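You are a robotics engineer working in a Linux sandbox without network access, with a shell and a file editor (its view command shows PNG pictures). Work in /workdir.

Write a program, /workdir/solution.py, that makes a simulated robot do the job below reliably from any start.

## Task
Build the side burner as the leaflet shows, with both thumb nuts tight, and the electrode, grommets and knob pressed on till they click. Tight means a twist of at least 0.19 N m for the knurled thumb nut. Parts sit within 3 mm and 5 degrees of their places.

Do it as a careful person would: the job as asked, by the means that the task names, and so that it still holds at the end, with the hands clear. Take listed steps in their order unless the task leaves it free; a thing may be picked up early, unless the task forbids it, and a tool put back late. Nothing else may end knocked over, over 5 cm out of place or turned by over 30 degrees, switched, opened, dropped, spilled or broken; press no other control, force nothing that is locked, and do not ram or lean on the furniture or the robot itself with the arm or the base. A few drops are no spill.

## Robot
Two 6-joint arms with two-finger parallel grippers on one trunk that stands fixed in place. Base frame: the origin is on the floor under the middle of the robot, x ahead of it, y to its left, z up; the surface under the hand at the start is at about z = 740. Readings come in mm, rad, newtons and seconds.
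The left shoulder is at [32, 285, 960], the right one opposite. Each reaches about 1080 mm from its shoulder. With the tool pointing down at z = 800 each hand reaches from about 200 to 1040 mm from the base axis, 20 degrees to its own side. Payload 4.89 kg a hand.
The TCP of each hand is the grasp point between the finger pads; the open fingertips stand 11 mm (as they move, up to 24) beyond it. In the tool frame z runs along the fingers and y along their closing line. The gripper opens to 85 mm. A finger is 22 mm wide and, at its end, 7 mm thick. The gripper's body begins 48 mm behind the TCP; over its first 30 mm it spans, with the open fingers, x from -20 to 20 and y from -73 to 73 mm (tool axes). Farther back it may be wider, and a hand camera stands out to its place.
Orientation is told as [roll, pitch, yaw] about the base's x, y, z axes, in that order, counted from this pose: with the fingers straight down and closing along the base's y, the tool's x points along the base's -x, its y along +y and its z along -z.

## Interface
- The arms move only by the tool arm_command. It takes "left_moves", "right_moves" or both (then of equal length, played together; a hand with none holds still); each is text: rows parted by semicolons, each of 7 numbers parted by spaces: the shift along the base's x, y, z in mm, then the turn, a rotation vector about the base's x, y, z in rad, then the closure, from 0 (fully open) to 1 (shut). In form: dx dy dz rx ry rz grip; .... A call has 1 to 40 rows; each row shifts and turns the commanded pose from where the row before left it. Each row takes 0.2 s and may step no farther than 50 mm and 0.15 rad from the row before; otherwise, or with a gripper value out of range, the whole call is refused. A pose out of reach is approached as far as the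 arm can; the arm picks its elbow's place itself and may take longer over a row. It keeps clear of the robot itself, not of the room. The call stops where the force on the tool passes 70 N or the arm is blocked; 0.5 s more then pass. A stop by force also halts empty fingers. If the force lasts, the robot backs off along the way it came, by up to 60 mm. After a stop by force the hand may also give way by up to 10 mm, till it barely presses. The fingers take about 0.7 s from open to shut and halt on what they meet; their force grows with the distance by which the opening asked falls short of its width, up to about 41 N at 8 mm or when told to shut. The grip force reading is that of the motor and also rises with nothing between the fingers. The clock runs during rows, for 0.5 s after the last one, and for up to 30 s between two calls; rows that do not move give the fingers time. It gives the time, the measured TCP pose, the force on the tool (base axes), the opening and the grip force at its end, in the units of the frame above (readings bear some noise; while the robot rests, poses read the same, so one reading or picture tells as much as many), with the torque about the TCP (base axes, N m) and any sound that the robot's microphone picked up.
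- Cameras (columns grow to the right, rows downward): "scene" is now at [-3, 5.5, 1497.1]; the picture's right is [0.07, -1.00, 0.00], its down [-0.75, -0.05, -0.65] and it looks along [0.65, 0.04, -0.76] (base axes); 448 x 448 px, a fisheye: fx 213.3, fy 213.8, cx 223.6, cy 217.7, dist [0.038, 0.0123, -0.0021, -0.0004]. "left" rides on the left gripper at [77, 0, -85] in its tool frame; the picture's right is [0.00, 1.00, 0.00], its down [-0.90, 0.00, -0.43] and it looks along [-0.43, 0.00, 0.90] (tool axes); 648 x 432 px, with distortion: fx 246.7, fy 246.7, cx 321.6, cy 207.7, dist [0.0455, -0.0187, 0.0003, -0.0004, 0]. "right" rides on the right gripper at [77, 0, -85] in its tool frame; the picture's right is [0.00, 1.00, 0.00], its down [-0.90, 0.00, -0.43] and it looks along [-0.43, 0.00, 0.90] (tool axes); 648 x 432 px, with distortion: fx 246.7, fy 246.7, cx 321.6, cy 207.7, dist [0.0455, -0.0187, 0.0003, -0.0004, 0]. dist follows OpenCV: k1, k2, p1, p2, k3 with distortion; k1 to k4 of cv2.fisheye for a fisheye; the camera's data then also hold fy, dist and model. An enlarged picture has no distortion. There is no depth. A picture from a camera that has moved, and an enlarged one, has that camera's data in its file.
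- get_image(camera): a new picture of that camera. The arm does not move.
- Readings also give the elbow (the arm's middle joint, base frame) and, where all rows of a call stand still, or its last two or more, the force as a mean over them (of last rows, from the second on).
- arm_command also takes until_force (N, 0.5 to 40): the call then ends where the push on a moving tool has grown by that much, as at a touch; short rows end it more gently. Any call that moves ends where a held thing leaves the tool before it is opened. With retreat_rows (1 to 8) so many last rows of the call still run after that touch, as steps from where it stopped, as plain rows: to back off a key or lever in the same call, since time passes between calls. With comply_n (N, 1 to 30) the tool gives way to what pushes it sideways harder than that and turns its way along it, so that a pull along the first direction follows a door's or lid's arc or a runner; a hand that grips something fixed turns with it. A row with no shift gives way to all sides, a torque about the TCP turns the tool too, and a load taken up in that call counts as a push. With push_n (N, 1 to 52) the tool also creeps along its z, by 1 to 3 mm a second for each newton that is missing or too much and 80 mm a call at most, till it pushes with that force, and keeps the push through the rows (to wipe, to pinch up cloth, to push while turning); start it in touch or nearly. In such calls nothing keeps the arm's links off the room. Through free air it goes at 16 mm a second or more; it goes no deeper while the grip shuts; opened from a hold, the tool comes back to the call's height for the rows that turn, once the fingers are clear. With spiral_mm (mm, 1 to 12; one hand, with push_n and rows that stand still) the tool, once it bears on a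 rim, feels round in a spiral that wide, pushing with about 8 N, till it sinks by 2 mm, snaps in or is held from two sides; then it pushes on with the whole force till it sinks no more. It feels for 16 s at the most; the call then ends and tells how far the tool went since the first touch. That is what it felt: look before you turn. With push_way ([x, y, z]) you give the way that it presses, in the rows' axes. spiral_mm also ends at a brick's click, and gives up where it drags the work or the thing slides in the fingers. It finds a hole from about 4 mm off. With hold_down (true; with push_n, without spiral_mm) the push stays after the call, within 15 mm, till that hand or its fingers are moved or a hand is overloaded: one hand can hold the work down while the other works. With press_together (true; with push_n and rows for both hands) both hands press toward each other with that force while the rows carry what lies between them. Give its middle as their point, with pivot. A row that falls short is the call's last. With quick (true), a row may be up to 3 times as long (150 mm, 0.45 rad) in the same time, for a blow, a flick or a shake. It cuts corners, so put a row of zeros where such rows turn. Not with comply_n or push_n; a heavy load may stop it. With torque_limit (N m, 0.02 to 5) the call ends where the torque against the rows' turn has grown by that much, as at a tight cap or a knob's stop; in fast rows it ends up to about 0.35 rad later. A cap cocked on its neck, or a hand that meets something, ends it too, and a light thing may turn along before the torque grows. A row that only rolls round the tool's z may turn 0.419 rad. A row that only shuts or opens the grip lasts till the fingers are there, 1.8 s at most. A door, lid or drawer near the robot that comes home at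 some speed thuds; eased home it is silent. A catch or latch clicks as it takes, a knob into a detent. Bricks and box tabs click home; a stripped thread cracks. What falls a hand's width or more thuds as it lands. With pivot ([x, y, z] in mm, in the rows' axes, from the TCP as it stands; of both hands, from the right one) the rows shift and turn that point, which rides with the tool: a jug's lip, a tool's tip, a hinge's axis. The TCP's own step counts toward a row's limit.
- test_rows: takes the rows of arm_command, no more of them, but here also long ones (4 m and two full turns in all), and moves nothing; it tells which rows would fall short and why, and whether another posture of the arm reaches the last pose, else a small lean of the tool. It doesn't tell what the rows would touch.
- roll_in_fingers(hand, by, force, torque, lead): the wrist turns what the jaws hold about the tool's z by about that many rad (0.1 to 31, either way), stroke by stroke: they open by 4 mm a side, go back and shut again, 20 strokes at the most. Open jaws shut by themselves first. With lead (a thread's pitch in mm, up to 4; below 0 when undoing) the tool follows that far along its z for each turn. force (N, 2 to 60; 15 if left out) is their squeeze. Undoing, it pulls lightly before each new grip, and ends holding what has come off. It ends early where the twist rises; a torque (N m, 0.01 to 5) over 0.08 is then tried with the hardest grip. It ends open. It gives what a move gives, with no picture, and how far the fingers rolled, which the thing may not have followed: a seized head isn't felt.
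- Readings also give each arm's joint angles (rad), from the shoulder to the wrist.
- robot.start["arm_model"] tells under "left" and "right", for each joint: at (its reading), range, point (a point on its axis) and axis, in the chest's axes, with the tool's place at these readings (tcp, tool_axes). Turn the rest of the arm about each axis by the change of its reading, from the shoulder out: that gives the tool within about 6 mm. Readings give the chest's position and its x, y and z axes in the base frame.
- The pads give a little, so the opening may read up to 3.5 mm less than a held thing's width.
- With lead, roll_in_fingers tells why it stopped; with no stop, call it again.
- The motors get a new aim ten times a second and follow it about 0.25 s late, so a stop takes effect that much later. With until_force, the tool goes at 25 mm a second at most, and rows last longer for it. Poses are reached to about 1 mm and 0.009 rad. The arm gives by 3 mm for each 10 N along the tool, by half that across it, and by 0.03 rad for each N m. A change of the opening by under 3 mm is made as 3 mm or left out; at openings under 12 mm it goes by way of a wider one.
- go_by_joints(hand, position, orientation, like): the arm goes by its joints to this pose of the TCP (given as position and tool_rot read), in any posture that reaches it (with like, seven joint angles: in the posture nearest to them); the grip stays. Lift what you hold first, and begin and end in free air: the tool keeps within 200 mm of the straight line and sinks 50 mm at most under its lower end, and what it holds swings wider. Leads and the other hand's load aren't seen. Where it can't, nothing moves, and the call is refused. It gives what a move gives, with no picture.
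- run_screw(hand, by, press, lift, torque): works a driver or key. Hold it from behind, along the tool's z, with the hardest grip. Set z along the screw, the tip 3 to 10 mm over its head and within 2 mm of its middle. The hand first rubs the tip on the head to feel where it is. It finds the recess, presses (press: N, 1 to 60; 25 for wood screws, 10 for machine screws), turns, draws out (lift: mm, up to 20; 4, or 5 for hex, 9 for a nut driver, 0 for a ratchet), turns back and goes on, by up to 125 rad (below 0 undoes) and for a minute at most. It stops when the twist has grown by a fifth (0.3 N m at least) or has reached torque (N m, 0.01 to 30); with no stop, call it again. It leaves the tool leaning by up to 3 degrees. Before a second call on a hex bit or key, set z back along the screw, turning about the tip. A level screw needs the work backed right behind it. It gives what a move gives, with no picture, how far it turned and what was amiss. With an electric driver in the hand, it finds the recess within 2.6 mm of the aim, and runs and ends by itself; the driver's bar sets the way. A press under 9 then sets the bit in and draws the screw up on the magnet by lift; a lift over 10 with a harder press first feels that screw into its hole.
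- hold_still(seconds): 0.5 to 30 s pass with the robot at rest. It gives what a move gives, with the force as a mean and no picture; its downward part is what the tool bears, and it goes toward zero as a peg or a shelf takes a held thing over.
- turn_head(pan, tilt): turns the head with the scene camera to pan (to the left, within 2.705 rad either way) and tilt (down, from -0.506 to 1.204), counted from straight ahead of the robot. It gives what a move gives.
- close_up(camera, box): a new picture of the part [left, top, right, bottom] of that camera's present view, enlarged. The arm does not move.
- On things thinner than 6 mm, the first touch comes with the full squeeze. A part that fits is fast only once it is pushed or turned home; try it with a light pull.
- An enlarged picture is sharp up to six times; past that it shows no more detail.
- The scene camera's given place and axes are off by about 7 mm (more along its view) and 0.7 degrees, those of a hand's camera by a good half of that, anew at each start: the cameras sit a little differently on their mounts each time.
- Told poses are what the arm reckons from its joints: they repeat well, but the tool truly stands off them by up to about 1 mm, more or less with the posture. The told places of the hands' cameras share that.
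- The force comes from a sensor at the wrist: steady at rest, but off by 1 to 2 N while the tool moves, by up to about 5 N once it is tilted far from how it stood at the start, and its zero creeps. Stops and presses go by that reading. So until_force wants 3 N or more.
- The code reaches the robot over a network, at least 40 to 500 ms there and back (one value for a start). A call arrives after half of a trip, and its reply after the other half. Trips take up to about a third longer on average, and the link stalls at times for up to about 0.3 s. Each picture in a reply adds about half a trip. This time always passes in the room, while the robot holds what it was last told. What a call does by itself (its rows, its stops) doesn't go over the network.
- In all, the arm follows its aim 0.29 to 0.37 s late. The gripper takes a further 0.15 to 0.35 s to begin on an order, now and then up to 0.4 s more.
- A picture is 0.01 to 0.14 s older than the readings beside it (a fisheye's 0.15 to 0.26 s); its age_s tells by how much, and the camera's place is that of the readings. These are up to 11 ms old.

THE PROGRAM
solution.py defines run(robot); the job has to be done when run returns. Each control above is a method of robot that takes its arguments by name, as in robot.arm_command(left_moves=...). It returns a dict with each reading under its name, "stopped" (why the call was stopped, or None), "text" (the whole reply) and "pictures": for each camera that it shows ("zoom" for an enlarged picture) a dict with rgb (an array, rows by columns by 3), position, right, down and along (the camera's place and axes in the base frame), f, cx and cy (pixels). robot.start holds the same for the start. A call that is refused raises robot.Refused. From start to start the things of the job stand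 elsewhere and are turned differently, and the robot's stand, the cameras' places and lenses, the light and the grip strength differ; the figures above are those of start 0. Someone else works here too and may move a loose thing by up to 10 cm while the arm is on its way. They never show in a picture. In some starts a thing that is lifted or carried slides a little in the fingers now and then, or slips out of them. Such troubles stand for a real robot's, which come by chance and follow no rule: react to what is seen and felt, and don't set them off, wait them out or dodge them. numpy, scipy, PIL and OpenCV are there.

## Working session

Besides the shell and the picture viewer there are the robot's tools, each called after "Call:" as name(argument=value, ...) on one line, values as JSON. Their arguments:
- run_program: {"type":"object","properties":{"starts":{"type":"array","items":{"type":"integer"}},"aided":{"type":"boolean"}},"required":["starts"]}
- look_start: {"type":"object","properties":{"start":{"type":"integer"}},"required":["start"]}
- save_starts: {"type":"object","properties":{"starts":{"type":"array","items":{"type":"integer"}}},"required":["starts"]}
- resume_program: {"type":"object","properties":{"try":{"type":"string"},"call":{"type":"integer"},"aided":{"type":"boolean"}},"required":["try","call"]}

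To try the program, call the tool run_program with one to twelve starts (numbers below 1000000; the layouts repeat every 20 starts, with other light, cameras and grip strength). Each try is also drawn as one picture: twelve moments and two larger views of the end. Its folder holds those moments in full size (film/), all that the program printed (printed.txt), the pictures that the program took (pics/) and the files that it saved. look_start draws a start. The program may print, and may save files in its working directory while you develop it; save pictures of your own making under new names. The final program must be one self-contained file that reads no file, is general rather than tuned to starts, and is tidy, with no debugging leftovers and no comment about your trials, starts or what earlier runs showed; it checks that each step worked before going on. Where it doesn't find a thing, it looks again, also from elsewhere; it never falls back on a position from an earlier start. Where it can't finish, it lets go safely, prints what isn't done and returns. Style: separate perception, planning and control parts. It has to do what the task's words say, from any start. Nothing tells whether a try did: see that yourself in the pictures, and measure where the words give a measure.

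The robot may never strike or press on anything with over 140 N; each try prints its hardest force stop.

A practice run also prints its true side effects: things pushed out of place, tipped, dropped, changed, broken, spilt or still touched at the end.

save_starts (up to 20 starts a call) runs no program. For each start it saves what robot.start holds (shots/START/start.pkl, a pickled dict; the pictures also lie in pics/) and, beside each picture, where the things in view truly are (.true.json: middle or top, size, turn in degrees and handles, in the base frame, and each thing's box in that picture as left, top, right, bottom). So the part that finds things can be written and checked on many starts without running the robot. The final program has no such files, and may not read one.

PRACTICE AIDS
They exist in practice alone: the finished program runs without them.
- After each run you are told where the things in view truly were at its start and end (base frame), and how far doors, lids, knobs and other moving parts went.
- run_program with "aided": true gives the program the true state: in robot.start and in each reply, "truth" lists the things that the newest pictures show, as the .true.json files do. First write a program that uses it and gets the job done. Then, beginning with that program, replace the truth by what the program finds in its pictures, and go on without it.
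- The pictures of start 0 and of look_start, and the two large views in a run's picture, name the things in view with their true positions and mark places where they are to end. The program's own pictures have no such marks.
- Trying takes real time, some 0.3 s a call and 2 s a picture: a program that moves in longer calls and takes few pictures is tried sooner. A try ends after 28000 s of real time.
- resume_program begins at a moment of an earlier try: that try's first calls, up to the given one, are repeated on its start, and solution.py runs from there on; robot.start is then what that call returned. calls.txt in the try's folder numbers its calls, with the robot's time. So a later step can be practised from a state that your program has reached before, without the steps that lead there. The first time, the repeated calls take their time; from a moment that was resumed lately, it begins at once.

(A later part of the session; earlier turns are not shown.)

```bash
cd /workdir/dev; cat src/60_plan.py; cat dbg.py; cat inj.py
```

```text
class Room:
    """The things that a hand has to keep clear of, as points on their surfaces."""

    def __init__(self, things):
        self.points = np.vstack([thing.skin for thing in things])

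    def clearance(self, tool, blocks, beneath=0.8):
        """The least distance from blocks on the tool to the things. What lies wholly beneath them doesn't count."""
        least = 30.0
        for frame, group in itertools.groupby(blocks, lambda block: block.frame):
            low, high = np.array([(block.low, block.high) for block in group]).transpose(1, 0, 2)
            pose = tool @ frame
            lowest = pose.p[2] + np.minimum(low * pose.R[2], high * pose.R[2]).sum(1).min()
            if lowest < TABLE_Z + 0.8:
                return lowest - TABLE_Z - 0.8
            local = pose.local(self.points[self.points[:, 2] > lowest - beneath])
            local = local[((local > low.min(0) - least) & (local < high.max(0) + least)).all(1)][:, None]
            out = np.maximum(np.maximum(low - local, local - high), 0)
            least = math.sqrt((out * out).sum(-1).min(initial=least ** 2))
        return least

    def links_clear(self, arm, joints):
        """Whether the forearm and the wrist keep off the table and the things."""
        tool, points, _ = arm.forward(joints)
        chain = [points[2], points[3], points[4], tool(UP * -242), tool(UP * -190)]
        balls = np.vstack([np.linspace(a, b, 5) for a, b in zip(chain, chain[1:])])
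        tall = self.points[self.points[:, 2] > balls[:, 2].min() - LINK_RADIUS]
        return balls[:, 2].min() > TABLE_Z + LINK_RADIUS and cdist(tall, balls).min(initial=np.inf) > LINK_RADIUS

    def allows(self, arm, tool, blocks, clearance):
        joints = arm.joints_for(tool)
        return (joints is not None and self.clearance(tool, blocks, clearance) >= clearance
                and self.links_clear(arm, joints))

    def stance(self, arm, tool, blocks, rise):
        """The clearance of a hand that comes down by rise to this pose; 0 if the arm can't do that."""
        clearance = self.clearance(tool, blocks)
        for part in (0.3, 0.6, 1.0):
            if clearance > LEAST_CLEARANCE:
                clearance = min(clearance, self.clearance(tool.shifted(part * rise), blocks))
        if clearance > LEAST_CLEARANCE and arm.joints_for(tool.shifted(rise)) is not None:
            joints = arm.joints_for(tool)
            if joints is not None and self.links_clear(arm, joints):
                return clearance
        return 0.0

    def route(self, arm, start, end, blocks):
        """Poses that lead from start to end over or round the things, as low as may be; None if there is no way."""
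        needed = min(15.0, *(self.clearance(pose, blocks, 15) - 1 for pose in (start, end)))
        for detour, lift in itertools.product((0, 110, 220), (0, 20, 45, 75, 110, 150)):
            z = max(start.p[2], end.p[2]) + lift
            corners = [Pose((*pose.p[:2], z), pose.R) for pose in (start, end)]
            if detour:
                x = max(start.p[0], end.p[0]) - detour
                corners[1:1] = [Pose((min(pose.p[0], x), *pose.p[1:]), pose.R) for pose in corners]
            corners = [start, *(arm.within_reach(corner) for corner in corners), end]
            if None in corners:
                continue
            legs = [(a, b) for a, b in zip(corners, corners[1:]) if apart(a, b)] or [(start, end)]
            samples = [pose for a, b in legs for pose in arm.path(a, b, 12.0, 0.1)][:-1]
            if (all(self.clearance(pose, blocks, 15) >= needed for pose in samples)
                    and all(self.allows(arm, pose, blocks, 0) for pose in samples[::3])):
                return [b for _, b in legs]
        return None


def apart(a, b, distance=0.05, angle=0.001):
    return norm(a.p - b.p) > distance or norm(turn_of(a.R @ b.R.T)) > angle


def hand_blocks(opening, closing_to=None):
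    return finger_blocks(opening, closing_to) + BODY_BLOCKS


def load_blocks(kind, hold):
    """The room that a held part takes; hold is the tool's pose in the part's frame."""
    frame, solids = hold.inverse(), kind.shape.solids
    skins = [solid.skin(5.0) for solid in solids] if len(solids) < 4 else [kind.shape.skin]
    return [Block(skin.min(0), skin.max(0), frame) for skin in skins]


def camera_over(eye, axes):
    """The pose of the tool with these axes that has its camera at eye."""
    return Pose(eye - axes @ CAMERA_ON_TOOL.p, axes)


def calibration_poses(arm, pan):
    """Poses that show the pan from near and far, with the hand turned widely."""
    middle, poses = pan(EY * -20), []
    for yaw, back, side, height in ((-2.1, 50, 0, 260), (-2.1, 10, 0, 160), (0, 10, 0, 160), (0, 60, 130, 240),
                                    (0, 60, -130, 240), (2.1, 50, 0, 260), (2.1, 10, 0, 160)):
        yaw += bearing(middle - arm.hub)
        poses.append(camera_over(middle + spin(yaw) @ vec(-back, side, height), tool_axes(yaw)))
    return poses


def pan_poses(arm, pan, round_):
    """Poses that show the pan's top from the arm's side; each round looks from other places."""
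    yaw = bearing(pan.p - arm.hub) + (0, 0.5, -0.5)[round_ % 3]
    return [camera_over(pan(EY * -20) + spin(yaw) @ vec(-back, arm.side * side, 200), tool_axes(yaw))
            for back, side in ((110, 20), (-10, 70))]


def survey_poses(arm, round_=0):
    """Poses that show the arm's half of the table; each round looks from other places."""
    dx, dy = ((0, 0), (-50, -130), (50, 90))[round_ % 3]
    return [camera_over(vec(x + dx, arm.side * (y + dy), TABLE_Z + 270), tool_axes(0, -EY * pitch))
            for x, y, pitch in ((400, 190, 0), (590, 190, 0), (680, 190, 0.45), (760, 450, 0.2), (590, 450, 0),
                                (400, 450, 0))]


def viewpoints(hand, thing, others, count):
    """Poses of the tool from which its camera sees the thing well, from count directions."""
    room, blocks = Room([thing, *others]), hand_blocks(FULL_OPENING)
    skin = thing.skin
    points = skin[skin[:, 2] >= thing.middle[2]]
    points = points[::max(1, len(points) // 60)]
    yaw = bearing(thing.middle - hand.arm.hub)
    height = 175 + 0.9 * thing.kind.radius
    options = []
    for back, side, lean in itertools.product((0, 0.35, 0.7, 1.0), (0, -0.35, 0.35), (0, 0.3, 0.6)):
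        axes = tool_axes(yaw, heading(yaw - math.pi / 2) * lean)
        eye = thing.middle + height * (UP - back * heading(yaw) + side * heading(yaw + math.pi / 2))
        tool = camera_over(eye, axes)
        seen = hand.camera_at(tool, FULL_OPENING).shows(points, others, 15).mean()
        options.append((seen - 0.15 * (lean + abs(back - 0.3) + 0.3 * abs(side)), eye, tool))
    chosen = {}
    for _, eye, tool in sorted(options, key=lambda option: -option[0]):
        if all(norm(eye - other) > 0.45 * height for other in chosen.values()):
            if len(chosen) < count and room.allows(hand.arm, tool, blocks, 15):
                chosen[tool] = eye
    return list(chosen)


@dataclass(eq=False)
class Goal:
    """Where to put a part, coming down from rise above and with the fingers above floor.

    poses tells, for each pose that will do, what it costs to go on from there; they differ by turns about the vertical.
    With roll, a round part is turned about its axis till the fingers close level, and by roll more.
    """
    poses: dict
    floor: float = TABLE_Z + 1.6
    rise: float = 25.0
    seat: Seat = None
    roll: float = None

    @classmethod
    def of_seat(cls, seat, pan):
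        pose = pan @ seat.pose
        poses = [pose @ Pose(R=spin(angle)) for angle in all_round(seat.turns)]
        return cls(dict.fromkeys(poses, 0.0), pose.p[2] + seat.floor, seat.depth + HOVER, seat)

    def targets(self, handle):
        rolled = Pose() if self.roll is None else Pose(R=spin(self.roll) @ handle.frame.R.T)
        return [(pose @ rolled, later) for pose, later in self.poses.items()]


@dataclass(eq=False)
class Transfer:
    """One hand's way to take a thing to a goal; hold is the tool's pose in the thing's frame."""
    hand: object
    thing: Thing
    goal: Goal
    target: Pose
    handle: Handle
    hold: Pose
    cost: float


def run_up(tool):
    """From a grasp back to where the hand waits before it."""
    return unit(UP - tool.axis) * 65


@functools.cache
def pad_choices(low, high, length, lean):
    """Places for the middle of a fingertip's end, how much of a handle the pad then covers, and of its middle line."""
    axes = tool_axes(0, EY * lean)
    tips = np.array([(x, 0, z) for x in np.arange(-15, 15.1, 0.5) for z in np.arange(low - 15, high + 15, 0.5)])
    patch = np.array([[(x, 0, z) for z in np.linspace(low, high, 16)] for x in np.linspace(-0.5, 0.5, 5) * length])
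    local = (patch - tips[:, None, None]) @ axes
    covered = (np.abs(local[..., 0]) < 10.8) & (local[..., 2] < 0) & (local[..., 2] > -34)
    aside, deep = local[..., 0].mean((1, 2)), -local[..., 2].mean((1, 2))
    return tips, covered.mean((1, 2)) * (high - low) - 0.01 * deep, covered[:, 2].mean(1) * (high - low), aside


def hold_on(handle, lean, floors, offset):
    """The tool's pose in the part's frame that covers most of the handle with the fingertips above each floor.

    floors pairs a pose of the part with a height. Also gives the length of the handle that the pads cover.
    """
    tips, cover, line, aside = pad_choices(handle.low, handle.high, max(handle.length, handle.width / 2), lean)
    axes = tool_axes(0, EY * lean)
    merit = np.where(line >= 5, cover - (1.15 if offset else 0.15) * np.abs(aside - offset), -np.inf)
    for pose, floor in floors:
        frame = pose @ handle.frame
        upward = frame.R[2]
        droop = np.abs(upward @ axes)[:2] @ (11, handle.opening / 2 + 7)
        merit = np.where(frame.p[2] + tips @ upward - droop >= floor, merit, -np.inf)
    best = int(np.argmax(merit))
    hold = handle.frame @ Pose(tips[best] - axes[:, 2] * fingertip(handle.width), axes)
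    return hold, line[best] if np.isfinite(merit[best]) else 0.0


def lean_of(axes):
    return math.acos(np.clip(-axes[2, 2], -1, 1))


def makeshift_handles(thing):
    """Handles for a round part that lies with too little room at its sides: narrow ones, and skew ones."""
    handles = []
    for skew in all_round(24):
        frame = Pose(thing.middle, spin(bearing(thing.pose.axis) + skew))
        skin = frame.local(thing.skin)
        across = skin[np.abs(skin[:, 0]) < 12, 1]
        frame = thing.pose.inverse() @ frame @ Pose(EY * (across.min() + across.max()) / 2)
        cost = 6 + 6 * abs(math.sin(2 * skew)) + 3 * abs(math.sin(skew))
        width, least = round(np.ptp(across)), np.ptp(thing.kind.shape.skin, axis=0).min()
        handles.append(Handle(frame, width, -4, 4, cost=cost, slack=6.0, give=width - least))
    return handles


def grasp_options(thing, goal, handles):
    """Ways to hold the thing both where it is and at the goal, each with its cost; the cheapest first."""
    leans = [sign * lean for lean in (0, 0.2, 0.4, 0.52, 1.05, 1.17, 1.37) for sign in (1, -1)][1:] + [math.pi / 2]
    leans += [lean - math.copysign(math.pi, lean) for lean in leans]
    floor, options = thing.skin[:, 2].min() + 1.6, []
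    steepest = 0.05 if goal.seat and goal.seat.fixing == "screw" else 1.1
    for handle in handles:
        target = goal.targets(handle)[0][0]
        for lean in leans:
            axes = handle.frame.R @ tool_axes(0, EY * lean)
            taking, putting = thing.pose.R @ axes, target.R @ axes
            slant = abs(taking[2, 1])
            if lean_of(taking) > 1.1 or lean_of(putting) > steepest or slant > 0.72:
                continue
            for higher, offset in ((0, 0), (0, 5), (0, -5), (BOARD_HEIGHT, 0)):
                hold, covered = hold_on(handle, lean, [(thing.pose, floor + higher), (target, goal.floor)], offset)
                if covered:
                    cost = (5 * (lean_of(taking) + lean_of(putting)) + 8 * slant + 20 * max(0, slant - 0.5)
                            + handle.cost + 0.5 * max(0, 10 - covered) + 0.6 * abs(offset) + 0.15 * higher)
                    options.append((cost, handle, hold))
    return sorted(options, key=lambda option: option[0])


def transfers(hands, thing, goal, room, handles):
    """The ways to take the thing to the goal in one grip that leave the hand room at both ends; the cheapest first."""
    judged, waiting = {}, []

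    def stance_cost(hand, tool, handle, rise):
        key = (hand.side, handle.opening, *np.round(np.r_[tool.p * 10, tool.R.ravel() * 100, rise]).astype(int))
        if key not in judged:
            clearance = room.stance(hand.arm, tool, hand_blocks(handle.opening, handle.width), rise)
            twist = abs(wrap(yaw_and_lean(tool.R)[0] - bearing(tool.p - hand.arm.hub)))
            reach = norm(tool(UP * -242) - hand.arm.hub)
            failures = sum(not apart(tool, pose, 90, 0.3) for pose in hand.failed_at)
            judged[key] = np.inf if clearance <= LEAST_CLEARANCE else (
                0.25 * max(0, 8 - clearance) ** 2 + 0.15 * twist ** 2 + reach / 400 + max(0, reach - 850) / 30
                + 8 * failures)
        return judged[key]

    for cost, handle, hold in grasp_options(thing, goal, handles):
        waiting.sort(key=lambda way: way.cost)
        while waiting and waiting[0].cost < cost + min(goal.poses.values()) + 2:
            yield waiting.pop(0)
        grasp, skin = thing.pose @ hold, hold.local(thing.kind.shape.skin)
        if min(block.distance(skin).min() for block in hand_blocks(handle.opening)) < LEAST_CLEARANCE:
            continue
        for hand in hands:
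            so_far = cost + stance_cost(hand, grasp, handle, run_up(grasp))
            if np.isfinite(so_far) and hand.arm.joints_for(grasp.shifted(UP * LIFT)) is not None:
                ways = [Transfer(hand, thing, goal, target, handle, hold,
                                 so_far + stance_cost(hand, target @ hold, handle, UP * goal.rise) + later)
                        for target, later in goal.targets(handle)]
                waiting += [way for way in ways if np.isfinite(way.cost)]
    yield from sorted(waiting, key=lambda way: way.cost)


def plan_transfer(hands, thing, goal, others, more_handles=()):
    """The best way to take the thing to the goal in one grip; None if there is none."""
    room = Room(others)
    for way in itertools.islice(transfers(hands, thing, goal, room, [*thing.kind.handles, *more_handles]), 12):
        start, end = (thing.pose @ way.hold).shifted(UP * LIFT), (way.target @ way.hold).shifted(UP * goal.rise)
        if room.route(way.hand.arm, start, end, hand_blocks(way.handle.width) + load_blocks(thing.kind, way.hold)):
            return way
    return None


def cheapest(ways):
    return min(filter(None, ways), key=lambda way: way.cost, default=None)


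def free_spots(scene, thing, count=3):
    """Roomy places on the table to set a part down on; first those that both hands reach."""
    points = Room(scene.around(thing)).points[::3, :2]
    inner = cv2.distanceTransform(scene.table.on_table, cv2.DIST_L2, 3) * scene.table.plan.cell
    spots = np.array(list(itertools.product(np.arange(380, 900, 20.0), np.arange(-600, 601, 20.0), [TABLE_Z])))
    columns, rows = np.round(scene.table.plan.cells(spots)).astype(int).T
    room = np.minimum(cdist(spots[:, :2], points).min(1), inner[rows, columns] + 20) - thing.kind.radius
    merit = (np.minimum(room, 90) - 0.15 * np.maximum(np.abs(spots[:, 1]) - 150, 0) - 0.02 * np.abs(spots[:, 0] - 520)
             - 0.2 * np.maximum(spots[:, 0] - 740, 0))
    chosen = []
    for k in np.argsort(-merit):
        if len(chosen) < count and room[k] > 20 and all(norm(spots[k] - spot) > 130 for spot in chosen):
            chosen.append(spots[k])
    return chosen


def on_table(kind, axes, spot, turns=12):
    """Poses of a part that rests at the spot with these axes, turned all round about the vertical."""
    return [rested(kind, spin(angle) @ axes, spot, TABLE_Z) for angle in all_round(turns)]


def plan_aside(hands, scene, thing):
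    """A transfer that takes the thing, as it lies or stands, to where there is more room; None if there is none."""
    lying = not thing.kind.sameness and abs(math.cos(thing.pose.tilt)) < 0.8
    for spot in free_spots(scene, thing):
        goal = Goal(dict.fromkeys(on_table(thing.kind, thing.pose.R, spot), 0.0))
        way = plan_transfer(hands, thing, goal, scene.around(thing), makeshift_handles(thing) if lying else ())
        if way:
            return way
    return None


def neighbours(thing, scene):
    """The loose parts that may keep the hand from this one; the nearest first."""
    gaps = {other: cdist(other.skin, thing.skin).min()
            for other in scene.others if other is not thing and other.kind.handles}
    return sorted((other for other in gaps if gaps[other] < 50), key=gaps.get)


def plan_step(hands, scene, thing, seat):
    """The next transfer on the thing's way to its seat: straight there, or to where it can be gripped better."""
    kind, others = thing.kind, scene.around(thing)

    def to_seat(part):
        fit = kind is ELECTRODE_KIND or part.pose.tilt < STEEP
        return plan_transfer(hands, part, Goal.of_seat(seat, scene.pan.pose), others) if fit else None

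    def to_feet(part):
        return plan_transfer(hands, part, Goal(dict.fromkeys(on_table(kind, np.eye(3), part.middle), 0.0)), others)

    def by_way_of(spot, tilt, onward):
        """The best transfer that leaves the part at the spot with this tilt, from where onward finds a way."""
        poses = on_table(kind, turn(EY * tilt), spot)
        if tilt == math.pi / 2 or (seat.turns < 24 and thing.pose.tilt < STEEP):
            ways = [onward(Thing(kind, pose)) for pose in poses]
        else:
            ways = [onward(Thing(kind, rested(kind, np.eye(3), spot, TABLE_Z)))] * len(poses)
        costs = {pose: way.cost for pose, way in zip(poses, ways) if way}
        rolls = (0.0, math.pi) if tilt else (None,)
        return cheapest(plan_transfer(hands, thing, Goal(costs, roll=roll), others) for roll in rolls if costs)

    direct = to_seat(thing)
    if direct and direct.cost < 26:
        return direct
    stages = [(math.pi / 2, to_seat)] * (kind is ELECTRODE_KIND) + [(0.0, to_seat)]
    if thing.pose.tilt > STEEP and kind.radius < 27:
        stages.append((math.pi / 2, to_feet))
    elif thing.pose.tilt > 2:
        stages.append((TIPPED, to_seat))
    for (tilt, onward), spot in itertools.product(stages, free_spots(scene, thing)):
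        way = by_way_of(spot, tilt, onward)
        if way:
            return cheapest([direct, way])
    return direct or plan_aside(hands, scene, thing)
import pickle, time as _time
np.set_printoptions(precision=2,suppress=True,linewidth=250)
_D=dict(truth={},log=[],t=0,n=0,last=None,out=None,t0=_time.time())
def _fmt(a):
    if isinstance(a,(float,np.floating)): return f'{a:.3f}'.rstrip('0')
    if isinstance(a,np.ndarray): return '['+' '.join(f'{x:.3g}' if abs(x)<0.1 and abs(x)>=0.0005 else f'{x:.1f}' for x in a.ravel())+']'
    if isinstance(a,(tuple,list)): return '('+' '.join(map(_fmt,a))+')'
    return str(a)
def dbg(*a):
    if _D['out'] is None: _D['out']=open('dbg.txt','w')
    print(f"c{_D['n']} v{len(_D['log'])} t{_D['t']:.0f}",*map(_fmt,a),file=_D['out'],flush=True)
def dbg2(*a): pass
def _note(r):
    _D['t']=r.get('time_s',_D['t']); _D['last']=r
    if r.get('truth') is not None and r.get('pictures'): _D['truth']=r['truth']
def dbg_robot(robot):
    class Spy:
        start=robot.start; Refused=robot.Refused
        def __getattr__(self,name):
            f=getattr(robot,name)
            def call(**k):
                r=f(**k); _D['n']+=1; _note(r)
                ex=_extra(r)
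                if ex and name not in ('get_image','close_up'): dbg('   ~',name[:4],*[f'{a}={b}' for a,b in k.items() if a in ('until_force','push_n','spiral_mm','by')],ex)
                return r
            return call
    _note(robot.start)
    return Spy()
def _extra(r):
    return ' | '.join(l for l in r['text'].split('\n') if l and not l.startswith(('left_','right_','chest','head','time_s','left joints','right joints','truth'))).replace('; the commanded pose now lies on the row\'s line, as far along as the tool got','').replace('the force on the tool changed by as much as was asked','FORCE').replace('it sank and bears again, or is held from two sides','SANK').replace('tool went since the first touch','went').replace('the twist at the wrist rose to the torque asked for','TIGHT')[:300]
def _true(kind,near):
    c=[t for t in _D['truth'] if t['name'].endswith(kind.name.split()[-1])]
    return min(c,key=lambda t:norm(near-t['centre'])) if c else None
def dbg_view(h,pic):
    pic=dict(pic); pic['rgb']=cv2.imencode('.png',np.asarray(pic['rgb'])[...,:3])[1]
    if 'views' not in _D: _D['views']=open('views.pkl','wb')
    pickle.dump((h.side,pic,h.opening,h.mount.p,h.mount.R,h.table_tint,_D['truth'],_D['n']),_D['views']); _D['views'].flush(); _D['log'].append(0)
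def dbg_scene(sc):
    dbg('scene',*[f"{t.kind.name.split()[-1][:4]}{_fmt(t.middle.round())}T{t.pose.tilt:.1f}s{t.score:.2f}" for t in sc.others])
def dbg_thing(tag,h,old,new):
    if new is None:
        t=_true(old.kind,old.middle); dbg('      @',tag,old.kind.name.replace(' ','_'),*[f'{x:.5f}' for x in (*old.pose.p,*turn_of(old.pose.R))])
        return dbg(tag,old.kind.name,'NONE at',old.middle,'TRUE',t and (t['centre'],t['tilt'],t['yaw']),'yaw',math.degrees(old.pose.yaw))
    t=_true(new.kind,new.middle)
    dbg(tag,h.side[0],new.kind.name,new.middle,'moved',new.middle-old.middle,'tilt',round(math.degrees(new.pose.tilt),1),'yaw',round(math.degrees(new.pose.yaw),1),'s',new.score,*(('TRUE',vec(*t['centre'])-new.middle,t['tilt'],t['yaw'],t['foot_top_z']) if t else ()))
    dbg('      @',tag,new.kind.name.replace(' ','_'),*[f'{x:.5f}' for x in (*new.pose.p,*turn_of(new.pose.R))])
def dbg_hand(tag,h,ref):
    dbg(tag,h.side[0],'d',h.measured.p-ref.p,'r',turn_of(h.measured.R@ref.R.T),'F',h.reading('ft_force'),'w',h.opening,'g',h.reading('grasp_force'))
def dbg_transfer(t):
    g=t.thing.pose@t.hold; p=t.target@t.hold
    dbg('== transfer',t.thing.kind.name,t.hand.side,'cost',t.cost,'grasp',g.p,yaw_and_lean(g.R),'put',p.p,yaw_and_lean(p.R),'seat' if t.goal.seat else 'table')
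def dbg_end():
    import resource; dbg('end real',_time.time()-_D['t0'],'cpu',_time.process_time(),'MB',resource.getrusage(resource.RUSAGE_SELF).ru_maxrss//1024)
_KINDS={k.name:k for k in (*PART_KINDS,PAN_KIND,BOARD_KIND,LEAFLET_KIND)}
_SEATS=[s for st in STEPS for s in st]
_RES=None
def dbg_checkpoint(b):
    sc=b.scene; P=lambda p:(p.p,p.R)
    st=dict(n=_D['n'],hands=[dict(mount=P(h.mount),tint=h.table_tint,pose=P(h.pose),offset=h.offset,asked=h.asked_opening,parked=h.parked) for h in b.hands],
        pan=P(sc.pan.pose),others=[(t.kind.name,P(t.pose),t.score) for t in sc.others],filled=[_SEATS.index(s) for s in sc.filled],on_table=sc.table.on_table,start=_D.get('start'))
    pickle.dump(st,open(f"state_{_D['n']}.pkl",'wb')); dbg('checkpoint')
def _scene_of(st):
    sc=Scene(Pose(*st['pan'])); sc.others=[Thing(_KINDS[n],Pose(*p),s) for n,p,s in st['others']]; sc.filled=[_SEATS[i] for i in st['filled']]
    sc.table=TableMap.__new__(TableMap); sc.table.on_table=st['on_table']; sc.table.plan=Plan((280,-760),(1160,760),TABLE_Z+12,3.0)
    return sc
def dbg_builder(robot):
    if _RES is None:
        _D['start']={k:v for k,v in robot.start.items() if k!='pictures'}; _D['start']['pictures']={s:robot.start['pictures'][s] for s in('left','right')}
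        return Builder(dbg_robot(robot))
    st=pickle.load(open(_RES,'rb')); now=robot.start; spy=dbg_robot(robot); spy.start=_D['start']=st['start']; _D['n']=st['n']
    b=Builder(spy); b.scene=_scene_of(st); b.prepare=lambda:None
    for h,d in zip(b.hands,st['hands']):
        h.mount,h.table_tint,h.pose,h.offset,h.asked_opening,h.parked=Pose(*d['mount']),d['tint'],Pose(*d['pose']),d['offset'],d['asked'],d['parked']; h.reply=now
    return b
_NOISE=0.0
_rng=np.random.default_rng(1)
def dbg_disturb(home):
    if not _NOISE: return home
    d=heading(_rng.uniform(0,6.3))*_NOISE; dbg('disturb',d); return home.shifted(d)

# ---- practice harness: lets parts fall out of the fingers during carries
_irng=None; _INJ=dict(due=None,p=0.8,done=set(),lost=None,alltruth={})
_note0=_note
def _note(r):
    _note0(r)
    if r.get('truth') is not None and r.get('pictures') and _INJ['lost'] is not None: _INJ['seen']+=r['truth']
_take0=Builder.take
def _take(self,tr):
    global _irng
    if _irng is None: _irng=np.random.default_rng(int(abs(self.scene.pan.pose.p[0])*1e4)%1000003)
    _take0(self,tr); _INJ['due']=None
    key=(tr.thing.kind.name,len(self.scene.filled))
    p=_INJ['p']*(0.6 if tr.thing.kind is BASE_KIND else 1)
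    if key not in _INJ['done'] and not (tr.goal.seat and self.scene.has_entered(tr.thing,tr.goal.seat)):
        if tr.goal.seat or _irng.random()<0.4:
            _INJ['done'].add(key)
            if _irng.random()<p: _INJ['due']=_D['t']+_irng.uniform(0.7,5.0); _INJ['b']=self
Builder.take=_take
_follow0=Hand.follow
def _follow(self,poses,**o):
    due=_INJ['due']
    if due is None or not self.kind or o: return _follow0(self,poses,**o)
    k=int((due-_D['t'])/0.2)
    if k>=len(poses)+2 or k>36: return _follow0(self,poses,**o)
    k=max(0,min(k,len(poses))-1); _INJ['due']=None
    poses=(list(poses)+[poses[-1]]*4)[:k+4]; rows=[]; c0=min(1,max(0,1-self.asked_opening/85)); op=min(85,self.opening+6); c1=1-op/85
    for i,pose in enumerate(poses):
        rows.append(' '.join(f'{x:.5f}' for x in (*(pose.p-self.pose.p),*turn_of(pose.R@self.pose.R.T),c0 if i<k else c1))); self.pose=pose
    kind=self.kind; self.order('arm_command',**{f'{self.side}_moves':';'.join(rows)}); self.pose=self.measured; self.asked_opening=op+2
    dbg('INJECT',kind.name,'at',self.held.middle); _INJ['lost']=(kind,self.held.middle); _INJ['seen']=[]
    raise Trouble('DROPPED')
Hand.follow=_follow
_survey0=Builder.survey
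def _survey(self):
    v0=len(_D['log']); known=[t.middle for t in self.scene.around()]; _survey0(self)
    if _INJ['lost'] is None: return
    kind,at=_INJ['lost']; _INJ['lost']=None
    c=[t for t in _INJ['seen'][::-1] if t['name'].endswith(kind.name.split()[-1]) and min(norm(m-t['centre']) for m in known)>6]
    if not c: return dbg('LOST',kind.name,'survey',v0,len(_D['log']),'not in truth')
    t=min(c,key=lambda t:norm(at-t['centre'])); v1=len(_D['log'])
    th=Thing(kind,Pose(vec(*t['centre'])-kind.middle)); hand=min(self.hands,key=lambda h:norm(th.middle-h.arm.hub)+100*h.parked)
    others=[o for o in self.scene.around() if not(o.kind is kind and norm(o.middle-th.middle)<25)]
    try:
        hand.asked_opening=FULL_OPENING
        for pose in viewpoints(hand,th,others,3): self.travel(hand,pose); hand.look(th.skin,16)
    except Trouble as e: dbg('harness',e)
    dbg('LOST',kind.name,'survey',v0,v1,len(_D['log']),'truth',t['centre'],t['tilt'],t['yaw'],t['foot_top_z'],'found',len(others)<len(self.scene.around()))
Builder.survey=_survey
def _complete(self,step):
    for hand in self.hands: hand.failed_at.clear()
    bad=0
    while self.scene.free(step) and bad<6:
        n,s=len(self.scene.filled),self.surveys; self.advance(step); bad=0 if len(self.scene.filled)>n else bad+1+0.5*(self.surveys-s)
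    dbg('STEP',step[0].kind.name,'left',len(self.scene.free(step)))
    return True
Builder.complete=_complete
```

```bash
cd /workdir/dev; cat rg; ls /workdir /workdir/tries 2>/dev/null | head -80; cat src/10_shapes.py
```

```text
#!/bin/bash
# rg run from to [pattern]
awk -v a=$2 -v b=$3 '{c=substr($1,2)+0} c>=a && c<=b' /workdir/runs/$1*/dbg.txt | grep -v '   @\|checkpoint\|get_image\|close_up' | grep -E "${4:-TROUBLE|studied|transfer|INJECT|touched|built|STEP}" | sed 's/ t[0-9]* / /; s/\.0\([] )]\)/\1/g; s/\.\([ )]\)/\1/g; s/\(\.[0-9]\)[0-9]*/\1/g; s/thumb //; s/burner //' | cut -c1-${W:-150}
/workdir:
dev
pics
runs
shots
solution.py
start0

# ======================================================================================
# Shapes
# ======================================================================================

class Block:
    """A box from low to high in a frame of its own."""

    def __init__(self, low, high, frame=Pose()):
        self.low, self.high = np.minimum(low, high).astype(float), np.maximum(low, high).astype(float)
        self.frame = frame

    def corners(self):
        return self.frame(list(itertools.product(*zip(self.low, self.high))))

    def edges(self, eye, pitch):
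        points, tangents = [], []
        for k in range(3):
            i, j = (k + 1) % 3, (k + 2) % 3
            count = int((self.high[k] - self.low[k]) / pitch)
            for a, b in itertools.product((self.low[i], self.high[i]), (self.low[j], self.high[j])):
                line = np.zeros((count, 3))
                line[:, i], line[:, j] = a, b
                line[:, k] = np.linspace(self.low[k], self.high[k], count + 2)[1:-1]
                points.append(line)
                tangents.append(np.tile(self.frame.R[:, k], (count, 1)))
        return self.frame(np.vstack(points)), np.vstack(tangents)

    def hides(self, points, eye, margin=-0.15):
        start = self.frame.local(points)
        way = self.frame.local(eye) - start
        way = np.where(np.abs(way) < 1e-9, 1e-9, way)
        a, b = (self.low - margin - start) / way, (self.high + margin - start) / way
        enter, leave = np.minimum(a, b).max(-1), np.maximum(a, b).min(-1)
        return (enter < leave) & (leave > 0) & (enter < 1)

    def distance(self, points):
        local = self.frame.local(points)
        out = np.maximum(self.low - local, local - self.high)
        return np.linalg.norm(np.maximum(out, 0), axis=-1) + np.minimum(out.max(-1), 0)

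    def skin(self, pitch):
        axes = [np.linspace(a, b, int(math.ceil((b - a) / pitch)) + 1) for a, b in zip(self.low, self.high)]
        grid = np.stack(np.meshgrid(*axes, indexing="ij"), -1).reshape(-1, 3)
        return self.frame(grid[((grid == self.low) | (grid == self.high)).any(1)])


class Lathe:
    """A turned solid about a vertical axis: (radius, height) corners of its outside and of its bore."""

    def __init__(self, outside, bore=(), at=(0, 0, 0)):
        self.outside, self.bore = np.array(outside, float), np.array(bore, float).reshape(-1, 2)
        self.at = np.array(at, float)

    def _circles(self, corners, pitch):
        points, tangents = [], []
        for radius, height in corners:
            angle = all_round(max(10, int(2 * math.pi * radius / pitch)))
            cos, sin = np.cos(angle), np.sin(angle)
            points.append(np.c_[radius * cos, radius * sin, 0 * cos + height])
            tangents.append(np.c_[-sin, cos, 0 * cos])
        return points, tangents

    def edges(self, eye, pitch):
        points, tangents = self._circles(np.vstack([self.outside, self.bore]), pitch)
        eye = eye - self.at
        for (r0, z0), (r1, z1) in zip(self.outside, self.outside[1:]):
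            if z1 - z0 < 2:
                continue
            cosine = (r0 + (r1 - r0) * (eye[2] - z0) / (z1 - z0)) / max(norm(eye[:2]), 1e-6)
            if abs(cosine) < 1:
                part = np.linspace(0, 1, int((z1 - z0) / pitch) + 3)[1:-1, None]
                for side in (-1, 1):
                    out = heading(bearing(eye) + side * math.acos(cosine))
                    low, high = out * r0 + UP * z0, out * r1 + UP * z1
                    points.append(low + part * (high - low))
                    tangents.append(np.tile(unit(high - low), (len(part), 1)))
        return np.vstack(points) + self.at, np.vstack(tangents)

    def hides(self, points, eye):
        radius, low, high = self.outside[:, 0].max(), self.outside[0, 1], self.outside[-1, 1]
        span, way = math.hypot(radius, (high - low) / 2), unit(eye - points)
        to_middle = self.at + UP * (low + high) / 2 - points
        nearest = np.sum(to_middle * way, -1)
        hidden = np.sum(to_middle ** 2, -1) - nearest ** 2 < span ** 2
        along = np.maximum(nearest[hidden, None] + np.linspace(-span, span, 40), 0.3)
        along = np.c_[along, np.tile([0.6, 1.2], (len(along), 1))]
        probe = (points - self.at)[hidden, None] + along[..., None] * way[hidden, None]
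        r, z = np.hypot(probe[..., 0], probe[..., 1]), probe[..., 2]
        solid = (z > low + 0.1) & (z < high - 0.1) & (r < np.interp(z, *self.outside.T[::-1]) - 0.12)
        if len(self.bore):
            solid &= r > np.interp(z, *self.bore.T[::-1], left=-1) + 0.12
        hidden[hidden] = solid.any(1)
        return hidden

    def skin(self, pitch):
        outline = np.vstack([[0, self.outside[0, 1]], self.outside, [0, self.outside[-1, 1]]])
        rings = [np.linspace(a, b, int(norm(b - a) / pitch) + 1, endpoint=False)
                 for a, b in zip(outline, outline[1:])]
        return np.vstack(self._circles(np.vstack(rings), pitch)[0]) + self.at


class Mark:
    """An outline on a surface, such as a hole's rim: seen, but hiding nothing."""

    def __init__(self, corners, closed=True):
        self.corners = np.array([*corners, corners[0]] if closed else corners, float)

    @classmethod
    def circle(cls, middle, radius):
        return cls([middle + radius * heading(angle) for angle in all_round(24)])

    def edges(self, eye, pitch):
        points, tangents = [], []
        for a, b in zip(self.corners, self.corners[1:]):
            count = max(1, int(norm(b - a) / pitch))
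            points.append(a + (np.arange(count)[:, None] + 0.5) / count * (b - a))
            tangents.append(np.tile(unit(b - a), (count, 1)))
        return np.vstack(points), np.vstack(tangents)


class Shape:
    """Solids and marks in a thing's frame, whose z is up when the thing stands as it is built in.

    Of a plain shape only the marks are looked for; with line_width they are bright lines rather than edges.
    """

    def __init__(self, solids, marks=(), pitch=1.0, plain=False, line_width=None):
        self.solids, self.pitch, self.line_width = list(solids), pitch, line_width
        self.drawn = list(marks) if plain else self.solids + list(marks)
        self.skin = np.vstack([solid.skin(max(2.0, pitch)) for solid in self.solids])

    def hides(self, points, eye):
        return np.any([solid.hides(points, eye) for solid in self.solids], 0)

    def edges(self, eye, pitch=None):
        """Points on the edges that can be seen from eye, and the edges' directions there."""
        points, tangents = map(np.vstack, zip(*[part.edges(eye, pitch or self.pitch) for part in self.drawn]))
        seen = ~self.hides(points, eye)
        return points[seen], tangents[seen]


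class Squashed:
    """A shape that is squeezed to a share of its width along a direction."""

    def __init__(self, shape, direction, share):
        self.shape, self.pitch, self.line_width = shape, shape.pitch, shape.line_width
        self.squeeze = np.eye(3) - (1 - share) * np.outer(direction, direction)
        self.relax, self.skin = np.linalg.inv(self.squeeze), shape.skin @ self.squeeze

    def hides(self, points, eye):
        return self.shape.hides(points @ self.relax, eye @ self.relax)

    def edges(self, eye, pitch=None):
        points, tangents = self.shape.edges(eye @ self.relax, pitch)
        return points @ self.squeeze, unit(tangents @ self.squeeze)


def rectangle(low, high, z):
    return Mark([(low[0], low[1], z), (high[0], low[1], z), (high[0], high[1], z), (low[0], high[1], z)])


# The pan's frame lies in its top, at the gas jet; y runs to the wind guards' side.
TABLE_Z, PAN_HEIGHT, BOARD_HEIGHT = 740.0, 50.0, 14.0
STUDS = [vec(-62, 0, 0), vec(62, 0, 0)]
STUD_HEIGHT, STUD_PITCH = 12.0, 1.0
ELECTRODE_HOLE = vec(0, -44, 0)
GROMMET_HOLES = [vec(-70, -70, 0), vec(70, -70, 0), vec(70, 70, 0), vec(-70, 70, 0)]
STEM = vec(75, -117, 0)
GUARD_CORNER, GUARD_LEG, GUARD_HEIGHT = vec(112, 97, 0), 101.0, 55.0
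CLIPS = [Block((side * x0, y0, 0), (side * x1, y1, 12)) for side in (-1, 1)
         for x0, x1, y0, y1 in ((105, 119, 20, 40), (35, 55, 90, 104))]
PAN = Shape(
    [Block((-130, -150, -PAN_HEIGHT), (130, 110, 0)), Block((-151, -96, -32), (-130, -84, -20)), *CLIPS,
     Lathe([(4, 0), (4, 17)], at=STEM), *[Lathe([(3, 0), (3, STUD_HEIGHT)], at=stud) for stud in STUDS]],
    [rectangle((-130, -150), (130, 110), 0), Mark.circle(STEM + UP * 1.5, 11), Mark.circle(ELECTRODE_HOLE, 4.5),
     *[Mark.circle(hole, 5.5) for hole in GROMMET_HOLES]], pitch=5.0, plain=True)
BOARD = Shape(
    [Block((-125, -55, 0), (125, 55, BOARD_HEIGHT)),
     *[Lathe([(2.5, 0), (2.5, 12)], at=(x, -28, BOARD_HEIGHT)) for x in (35, 95)]],
    [rectangle((-125, -55), (125, 55), BOARD_HEIGHT),
     *[Mark.circle(vec(x, 26, BOARD_HEIGHT), 5.5) for x in range(-100, 101, 50)]], pitch=4.0, plain=True)
LEAFLET_FACE = Pose(R=turn(EY * 0.612))
LEAFLET = Shape([Block((0, -210, 0), (3, 210, 324), LEAFLET_FACE), Block((0, -210, 0), (193, 210, 2))], pitch=10.0)

# Each part's frame has its origin in the middle of its underside (a guard's: under its corner).
BASE = Shape([Lathe([(27, 0), (27, 22)], [(20, 0), (20, 20.5), (21.5, 22)]),
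              Block((24, -11, 0), (74, 11, 4)), Block((-74, -11, 0), (-24, 11, 4))],
             [Mark.circle(stud + UP * 4, 4) for stud in STUDS], pitch=2.0)
NUT = Shape([Lathe([(8, 0), (8, 4), (12.1, 4.01), (12.1, 14), (11.3, 15)], [(3.3, 0), (3.3, 15)])])
ELECTRODE = Shape([Lathe([(3, 0), (4, 1), (4, 9), (6, 9.01), (6, 31.5), (4.5, 33)]), Lathe([(1, 33), (1, 40)])])
GROMMET = Shape([Lathe([(4, 0), (5, 1), (5, 7), (9, 7.01), (9, 19)], [(3.7, 10), (3.7, 17.5), (5.2, 19)])])
RING = Shape([Lathe([(19, 0), (19, 6), (28.6, 6.01), (28.9, 18)], [(15, 0), (15, 16.5), (16.5, 18)])], pitch=2.0)
CAP = Shape([Lathe([(14, 0), (14, 6), (29, 6.01), (29, 13), (27, 15)])], pitch=2.0)
KNOB_TOP = 26.3   # its pointer runs along -x
KNOB = Shape([Lathe([(19.3, 0), (19.9, 4), (18.2, 6), (17.1, 24), (15.1, KNOB_TOP)])], pitch=1.5)
SUPPORT = Shape(
    [solid for quarter in [Pose(R=spin(angle)) for angle in all_round(4)] for solid in (
        Lathe([(3.2, 0), (3.2, 7), (5.6, 7.01), (5.6, 52)], at=quarter(vec(70, 70, 0))),
        Block((-66, 67, 24), (66, 73, 35), quarter),
        Block((21, -2.7, 44), (100, 2.7, 55), quarter @ Pose(R=spin(math.pi / 4))))], pitch=3.0)
GUARD = Shape([Block((-0.75, -0.75, 0), (GUARD_LEG, 0.75, GUARD_HEIGHT)),
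               Block((-0.75, -0.75, 0), (0.75, GUARD_LEG, GUARD_HEIGHT))], pitch=2.0)
GUARD_TOP = Shape(GUARD.solids, [Mark(GUARD_LEG * np.array([EX, 0 * EX, EY]) + UP * GUARD_HEIGHT, closed=False)],
                  pitch=2.0, plain=True, line_width=1.5)

# The gripper, in the tool's frame.
FULL_OPENING = 85.0
CAMERA_ON_TOOL = Pose((76.7, 0, -84.5), turn(EY * -0.4446) @ spin(math.pi / 2))


def fingertip(opening):
    """How far the fingertips stand beyond the TCP."""
    return float(np.interp(opening, [0, 10, 25, 40, 55, 70, 85], [24.2, 24.5, 24.1, 22.7, 20.2, 16.7, 11.0]))


def finger_blocks(opening, closing_to=None):
    """The fingers and their links; with closing_to, the room that they sweep as they close."""
    face, tip = opening / 2, fingertip(opening)
    pieces = [(11, face, face + 7, tip - 38, tip), (7.5, face + 7, face + 14, tip - 42, tip - 6),
              (19.5, face, face + 14, tip - 62, tip - 40), (13.5, face, face + 31, tip - 62, tip - 41),
              (20, 0, max(face + 33, 55), -78, tip - 62)]
    if closing_to is not None:
        pieces.append((11, closing_to / 2, closing_to / 2 + 7, tip - 38, fingertip(closing_to)))
    return [Block((-x, side * y0, z0), (x, side * y1, z1)) for x, y0, y1, z0, z1 in pieces for side in (-1, 1)]


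BODY_BLOCKS = [Block((-39, -73, -150), (39, 73, -78)), Block((39, -30, -130), (102, 30, -72))]
```

```bash
cd /workdir/dev; W=230 ./rg 023_start311 0 90 '.' | head -70
```

```text
c15 v7 calibrated left [4.6 3.5 -6.6] [0.0 -0.0 -0.0] [710.8 27.7 790] -1.5 [3.8 5 2.9 5 3.8 3.3 3.8]
c42 v20 calibrated right [-1.9 4.7 11.5] [0 0.0 0.0] [709.6 27.9 790] -1.5 [4.9 5.8 6.3 4.8 5.8 5.6 7.4]
c54 v26 scene leaf[945 59 872]T0.0s0.7 boar[608 -261 753]T0.0s1.3 supp[747 360 768]T0.0s0.7 guar[920 -315 768]T0.0s0.8 guar[468 130 768]T0.0s0.7 base[572 271 751]T0.0s0.8 ring[566 404 749]T0.0s0.7 cap[716 521 748]T3.1s0.6 knob[540
c59 v28 studied l base [573.1 271 747.9] moved [1.4 0.2 -3.1] tilt 0.8 yaw 132.2 s 1.0 TRUE [-1.1 -0.0 3.1] 0 -48 (740 762)
c59 v28 == transfer base left cost 3.3 grasp [570.4 270.5 764.3] (0.2 [-0.0 0.0 0]) put [707.1 29.4 817.3] (-0.5 [0 0 0]) seat
c61 v29     confirm [0.5 1.1 0] 0.7 0.6
c63 v29 gripped l d [0.2 0.3 0.1] r [-0.0 -0.0 0.0] F [0.4 0.2 1] w 53.9 g [37]
c66 v30     held ([-0.6 1.9 -0.3] [0 0] 0.6) ([-0.6 1.9 -0.4] [0.0 0] 0.6)
c66 v30 held l base [710.6 29.1 835.5] moved [1.5 1.3 0.3] tilt 0.4 yaw 89.5 s 1 TRUE [-3.6 -0.0 2.5] 1 -91 (826 850)
c68 v32     pan [3.6 -1.4 0] -0.0 0.4 [-0.5 1 0] 0.4
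c69 v32 touched l d [0.4 0.3 -2.9] r [0.0 0.0 0.0] F [-0.6 0.2 4.1] w 53.9 g [37.3]
c72 v33     held ([-0.3 -0.1 -0.2] [0 0] 0.6) ([-0.3 -0.1 -0.0] [-0.0 0.0] 0.6)
c72 v33 held l base [712.8 27.5 835.1] moved [0.2 -0.3 0.2] tilt 0.2 yaw 88.8 s 1 TRUE [-3.8 0.5 2.9] 1 -92 (826 849)
c74 v35     pan [0.6 -1.4 0] 0.0 0.3 [-0.4 1.2 0] 0.4
c75 v35 touched l d [0.8 0.2 -2.4] r [-0.0 0.0 0.0] F [0.6 0.4 3] w 53.9 g [37.2]
c78 v36     held ([0.0 0.0 0.0] [0 0] 0.6) ([0.2 0.0 0.0] [0 0.0] 0.6)
c78 v36 held l base [713.4 27.6 835.6] moved [-0.0 0.0 -0.0] tilt 0.1 yaw 88.9 s 1 TRUE [-3.4 0.4 2.4] 1 -92 (827 850)
c80 v38     pan [0.3 -1 0] -0.0 0.3 [-0.4 1.1 0] 0.4
c81 v38    ~ arm_ until_force=5 stopped in row 19 (left hand): FORCE
c81 v38 touched l d [0.4 -0.3 -0.8] r [0.0 -0.0 0.0] F [1 0 0.1] w 53.9 g [36.8]
c84 v39 built l base [712.9 27.3 801] moved [0 0 0] tilt 0 yaw 88.6 s 1 TRUE [-2.9 -0.3 0.0] 0 -92 (790 812)
c84 v39     sits [-1 -0.1 0] 0.3 0.6 0.8
c89 v41 studied r nut [537.9 -139.2 747.5] moved [0.9 0.3 0] tilt 0 yaw 0 s 1.1 TRUE [0.0 0.2 -0.5] 0 28 (740 755)
c89 v41 == transfer nut right cost 6.3 grasp [533.4 -139.2 767.6] (0 [0 0 0]) put [707.4 -36.8 821.6] (0.5 [0 0 0]) seat
```

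```bash
cd /workdir/dev; W=200 ./rg 023_start311 270 412 'pan|touched|spiral|TROUBLE|transfer|held|built|~' | head -80; ls /workdir/runs | tail -10
```

```text
c275 v106     held ([0.3 1.4 -0.6] [0 0] 0.4) ([0.8 2.2 0.4] [-0.0 -0] 0.5)
c275 v106 held l pan support [712.7 28.9 852] moved [0.8 1.2 0.6] tilt 0.2 yaw -90.5 s 1 TRUE [-2.7 1.1 3] 0 90 (827 883)
c277 v108     pan [-0.8 -1.9 0] -0.0 0.2 [0.0 0.2 0] 0.1
c277 v108 TROUBLE the pan isn't where it was
c280 v109     held ([0.0 0.4 -0.0] [0 0] 0.5) ([-1.1 0.4 -0.7] [0.0 -0] 0.5)
c280 v109 held l pan support [748.4 362 788.7] moved [-0.3 0.2 0.0] tilt 0.4 yaw -2.4 s 1 TRUE [-0.4 -2 2.3] 1 178 (762 820)
c281 v109    ~ arm_ until_force=5 stopped in row 11 (left hand): FORCE
c321 v127 studied l pan support [748.8 359.6 763.2] moved [1.6 -2.6 -1.7] tilt 0.7 yaw -1.8 s 1.1 TRUE [-0.8 0.4 3.8] 0 178 (740 795)
c321 v127 == transfer pan support left cost 3.7 grasp [725.8 338.1 804] (0.7 [-0.0 0.0 0]) put [687.5 40.8 862.3] (-0.8 [0 0 0]) seat
c328 v129     held ([1.8 1.5 -0.2] [0 0] 0.4) ([-0.7 1.9 -0] [0.0 -0] 0.4)
c328 v129 held l pan support [709.9 20.2 852.1] moved [-0.1 2.3 0.2] tilt 0.4 yaw -90.7 s 1 TRUE [-2.9 0.8 -0.0] 6 89 (814 890)
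c330 v131     pan [2.2 -4.1 0] -0.0 0.4 [-0 0.0 0] 0.3
c331 v131    ~ arm_ until_force=5 stopped in row 6 (left hand): FORCE
c331 v131 touched l d [-0.6 2 16.9] r [0 -0.0 0.0] F [0.2 0.1 -5.9] w 5.9 g [36.2]
c334 v132     held ([-0.2 -0.0 0.1] [0 0] 0.4) ([-0.6 -0.0 1.1] [0.0 0] 0.4)
c334 v132 held l pan support [711.1 14 852] moved [0.1 -0.2 -0.1] tilt 0.2 yaw -91.4 s 1 TRUE [-3.1 1 0.0] 6 89 (814 890)
c336 v134     pan [-0.0 -0.0 0] -0.0 0.3 [0.1 0.0 0] 0.3
c337 v134    ~ arm_ until_force=5 stopped in row 14 (left hand): FORCE
c337 v134 touched l d [0.0 -0.3 1] r [-0.0 -0.0 -0] F [-0.2 0.6 -5.9] w 5.9 g [36.3]
c340 v135 built l pan support [712 13.7 822] moved [0 0 0] tilt 0 yaw -91.3 s 1 TRUE [-2 0.3 -1] 0 89 (794 849)
c345 v137 == transfer wind guard right cost 5.4 grasp [897.7 -265.2 796.7] (0.0 [0 0 0]) put [778.5 -99.8 846.7] (3.1 [0 0 0]) seat
c352 v139     held ([0.3 -0.5 0.2] [0 0] 0.5) ([0.3 -0.5 0.2] [0 0] 0.5)
c352 v139 held r wind guard [757.4 -48 851.5] moved [0.3 0.5 -0.2] tilt 0.2 yaw 88.5 s 1 TRUE [0.6 -2 -0.5] 0 178 (823 878)
c354 v141     pan [-2.1 -1.5 0] 0.0 0.4 [0.1 -0.4 0] 0.4
c355 v141    ~ arm_ until_force=5 stopped in row 12 (right hand): FORCE
c355 v141 touched r d [0.4 0.5 10.2] r [0.0 0.0 0.0] F [0.1 1.1 -1] w 2.8 g [31.9]
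c356 v141    ~ arm_ push_n=10 spiral_mm=3.5 the right went: [-0.9, 0.3, -7.9] | stopped in row 5 (right hand): SANK; the commanded pose is now the measured one
c356 v141 spiral r d [-0.5 1.8 0.7] r [0.0 -0.0 -0.0] F [-1.3 0.6 0] w 2.8 g [32.6]
c360 v142 built r wind guard [756.1 -50.6 817.5] moved [0 0 0] tilt 0 yaw 89.2 s 1 TRUE [0.9 0.6 -0.5] 0 179 (790 845)
c365 v144 == transfer wind guard left cost 3.7 grasp [517.3 107.3 793] (-1.5 [-0.0 0.0 0]) put [780.6 122.9 846.7] (-0.0 [0 0 0]) seat
c372 v146     held ([0 1.9 0.0] [0 0] 0.3) ([0 1.9 0.0] [0 0] 0.3)
c372 v146 held l wind guard [757.7 74.6 851.8] moved [0.0 1.9 -0.0] tilt 0.1 yaw 179.1 s 1 TRUE [-1.7 -0.6 4.2] 1 -91 (828 884)
c374 v148     pan [1.5 3 0] -0.0 0.3 [0.0 0.1 0] 0.3
c375 v148 touched l d [0.3 0.3 -3.6] r [0.0 -0.0 0.0] F [2 0.7 0.4] w 2.8 g [32.3]
c378 v149     held ([-0 -0.0 -0] [0 0] 0.4) ([-0 -0.0 -0] [0 0] 0.4)
c378 v149 held l wind guard [760.2 76 851.3] moved [-0.0 -0.0 0.0] tilt 0.2 yaw 179.2 s 1 TRUE [-2.2 0.0 4.7] 1 -91 (827 884)
c380 v151     pan [-0.0 -0.0 0] -0.0 0.3 [-0.1 0.1 0] 0.3
c381 v151 touched l d [0.5 0.4 -3.9] r [-0.0 -0.0 0] F [0.3 0.6 0.2] w 2.8 g [32.1]
c384 v152     held ([0 0.1 0] [0 0] 0.3) ([0 0.1 0] [0 0] 0.3)
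c384 v152 held l wind guard [759.9 75.9 852.5] moved [0.0 0.1 -0.0] tilt 0.3 yaw 178.8 s 1 TRUE [-1.9 -0.9 4.5] 0 -91 (829 885)
c386 v154     pan [-0.0 -0.2 0] 0.0 0.3 [-0.2 0.0 0] 0.3
c387 v154 touched l d [0.8 0.3 -3.8] r [0.0 -0.0 0.0] F [2.5 1.4 0.8] w 3.1 g [31.7]
c387 v154 TROUBLE the wind guard doesn't go in
c390 v155     held ([-0 -0.1 -0] [0 0] 0.6) ([-0 -0.1 -0] [0 0] 0.6)
c390 v155 held l wind guard [466.6 128.3 789.8] moved [-0.1 0.0 0.0] tilt 0.6 yaw 88.9 s 1 TRUE [-1.6 1.7 4.2] 1 179 (765 822)
c391 v155    ~ arm_ until_force=5 stopped in row 12 (left hand): FORCE
c397 v157 == transfer wind guard left cost 5.4 grasp [516.4 107.4 792.8] (1.5 [-0.0 0.0 0]) put [782.7 125.5 846.7] (3.1 [0 0 0]) seat
c405 v159     held ([-0.2 1.8 -0.0] [0 0] 0.4) ([-0.2 1.8 -0.0] [0 0] 0.4)
c405 v159 held l wind guard [760.7 72.8 852.5] moved [-0.2 -1.8 0.0] tilt 0.5 yaw 179 s 1 TRUE [2.3 3.2 3.5] 1 -91 (828 884)
c407 v161     pan [-1.4 -1.9 0] -0.0 0.3 [-0.0 -0.3 0] 0.3
c408 v161    ~ arm_ until_force=5 stopped in row 19 (left hand): FORCE
c408 v161 touched l d [-1.1 -1 -3.1] r [0.0 0.0 -0.0] F [-3.7 0.1 1.2] w 3.1 g [32.1]
c411 v162 built l wind guard [758.3 73.5 817.5] moved [0 0 0] tilt 0 yaw 178.6 s 1 TRUE [1.7 2.5 -0.5] 0 -92 (790 845)
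022_start212
022_start214
023_start301
023_start305
023_start309
023_start311
023_start313
023_start315
023_start317
023_start318
```

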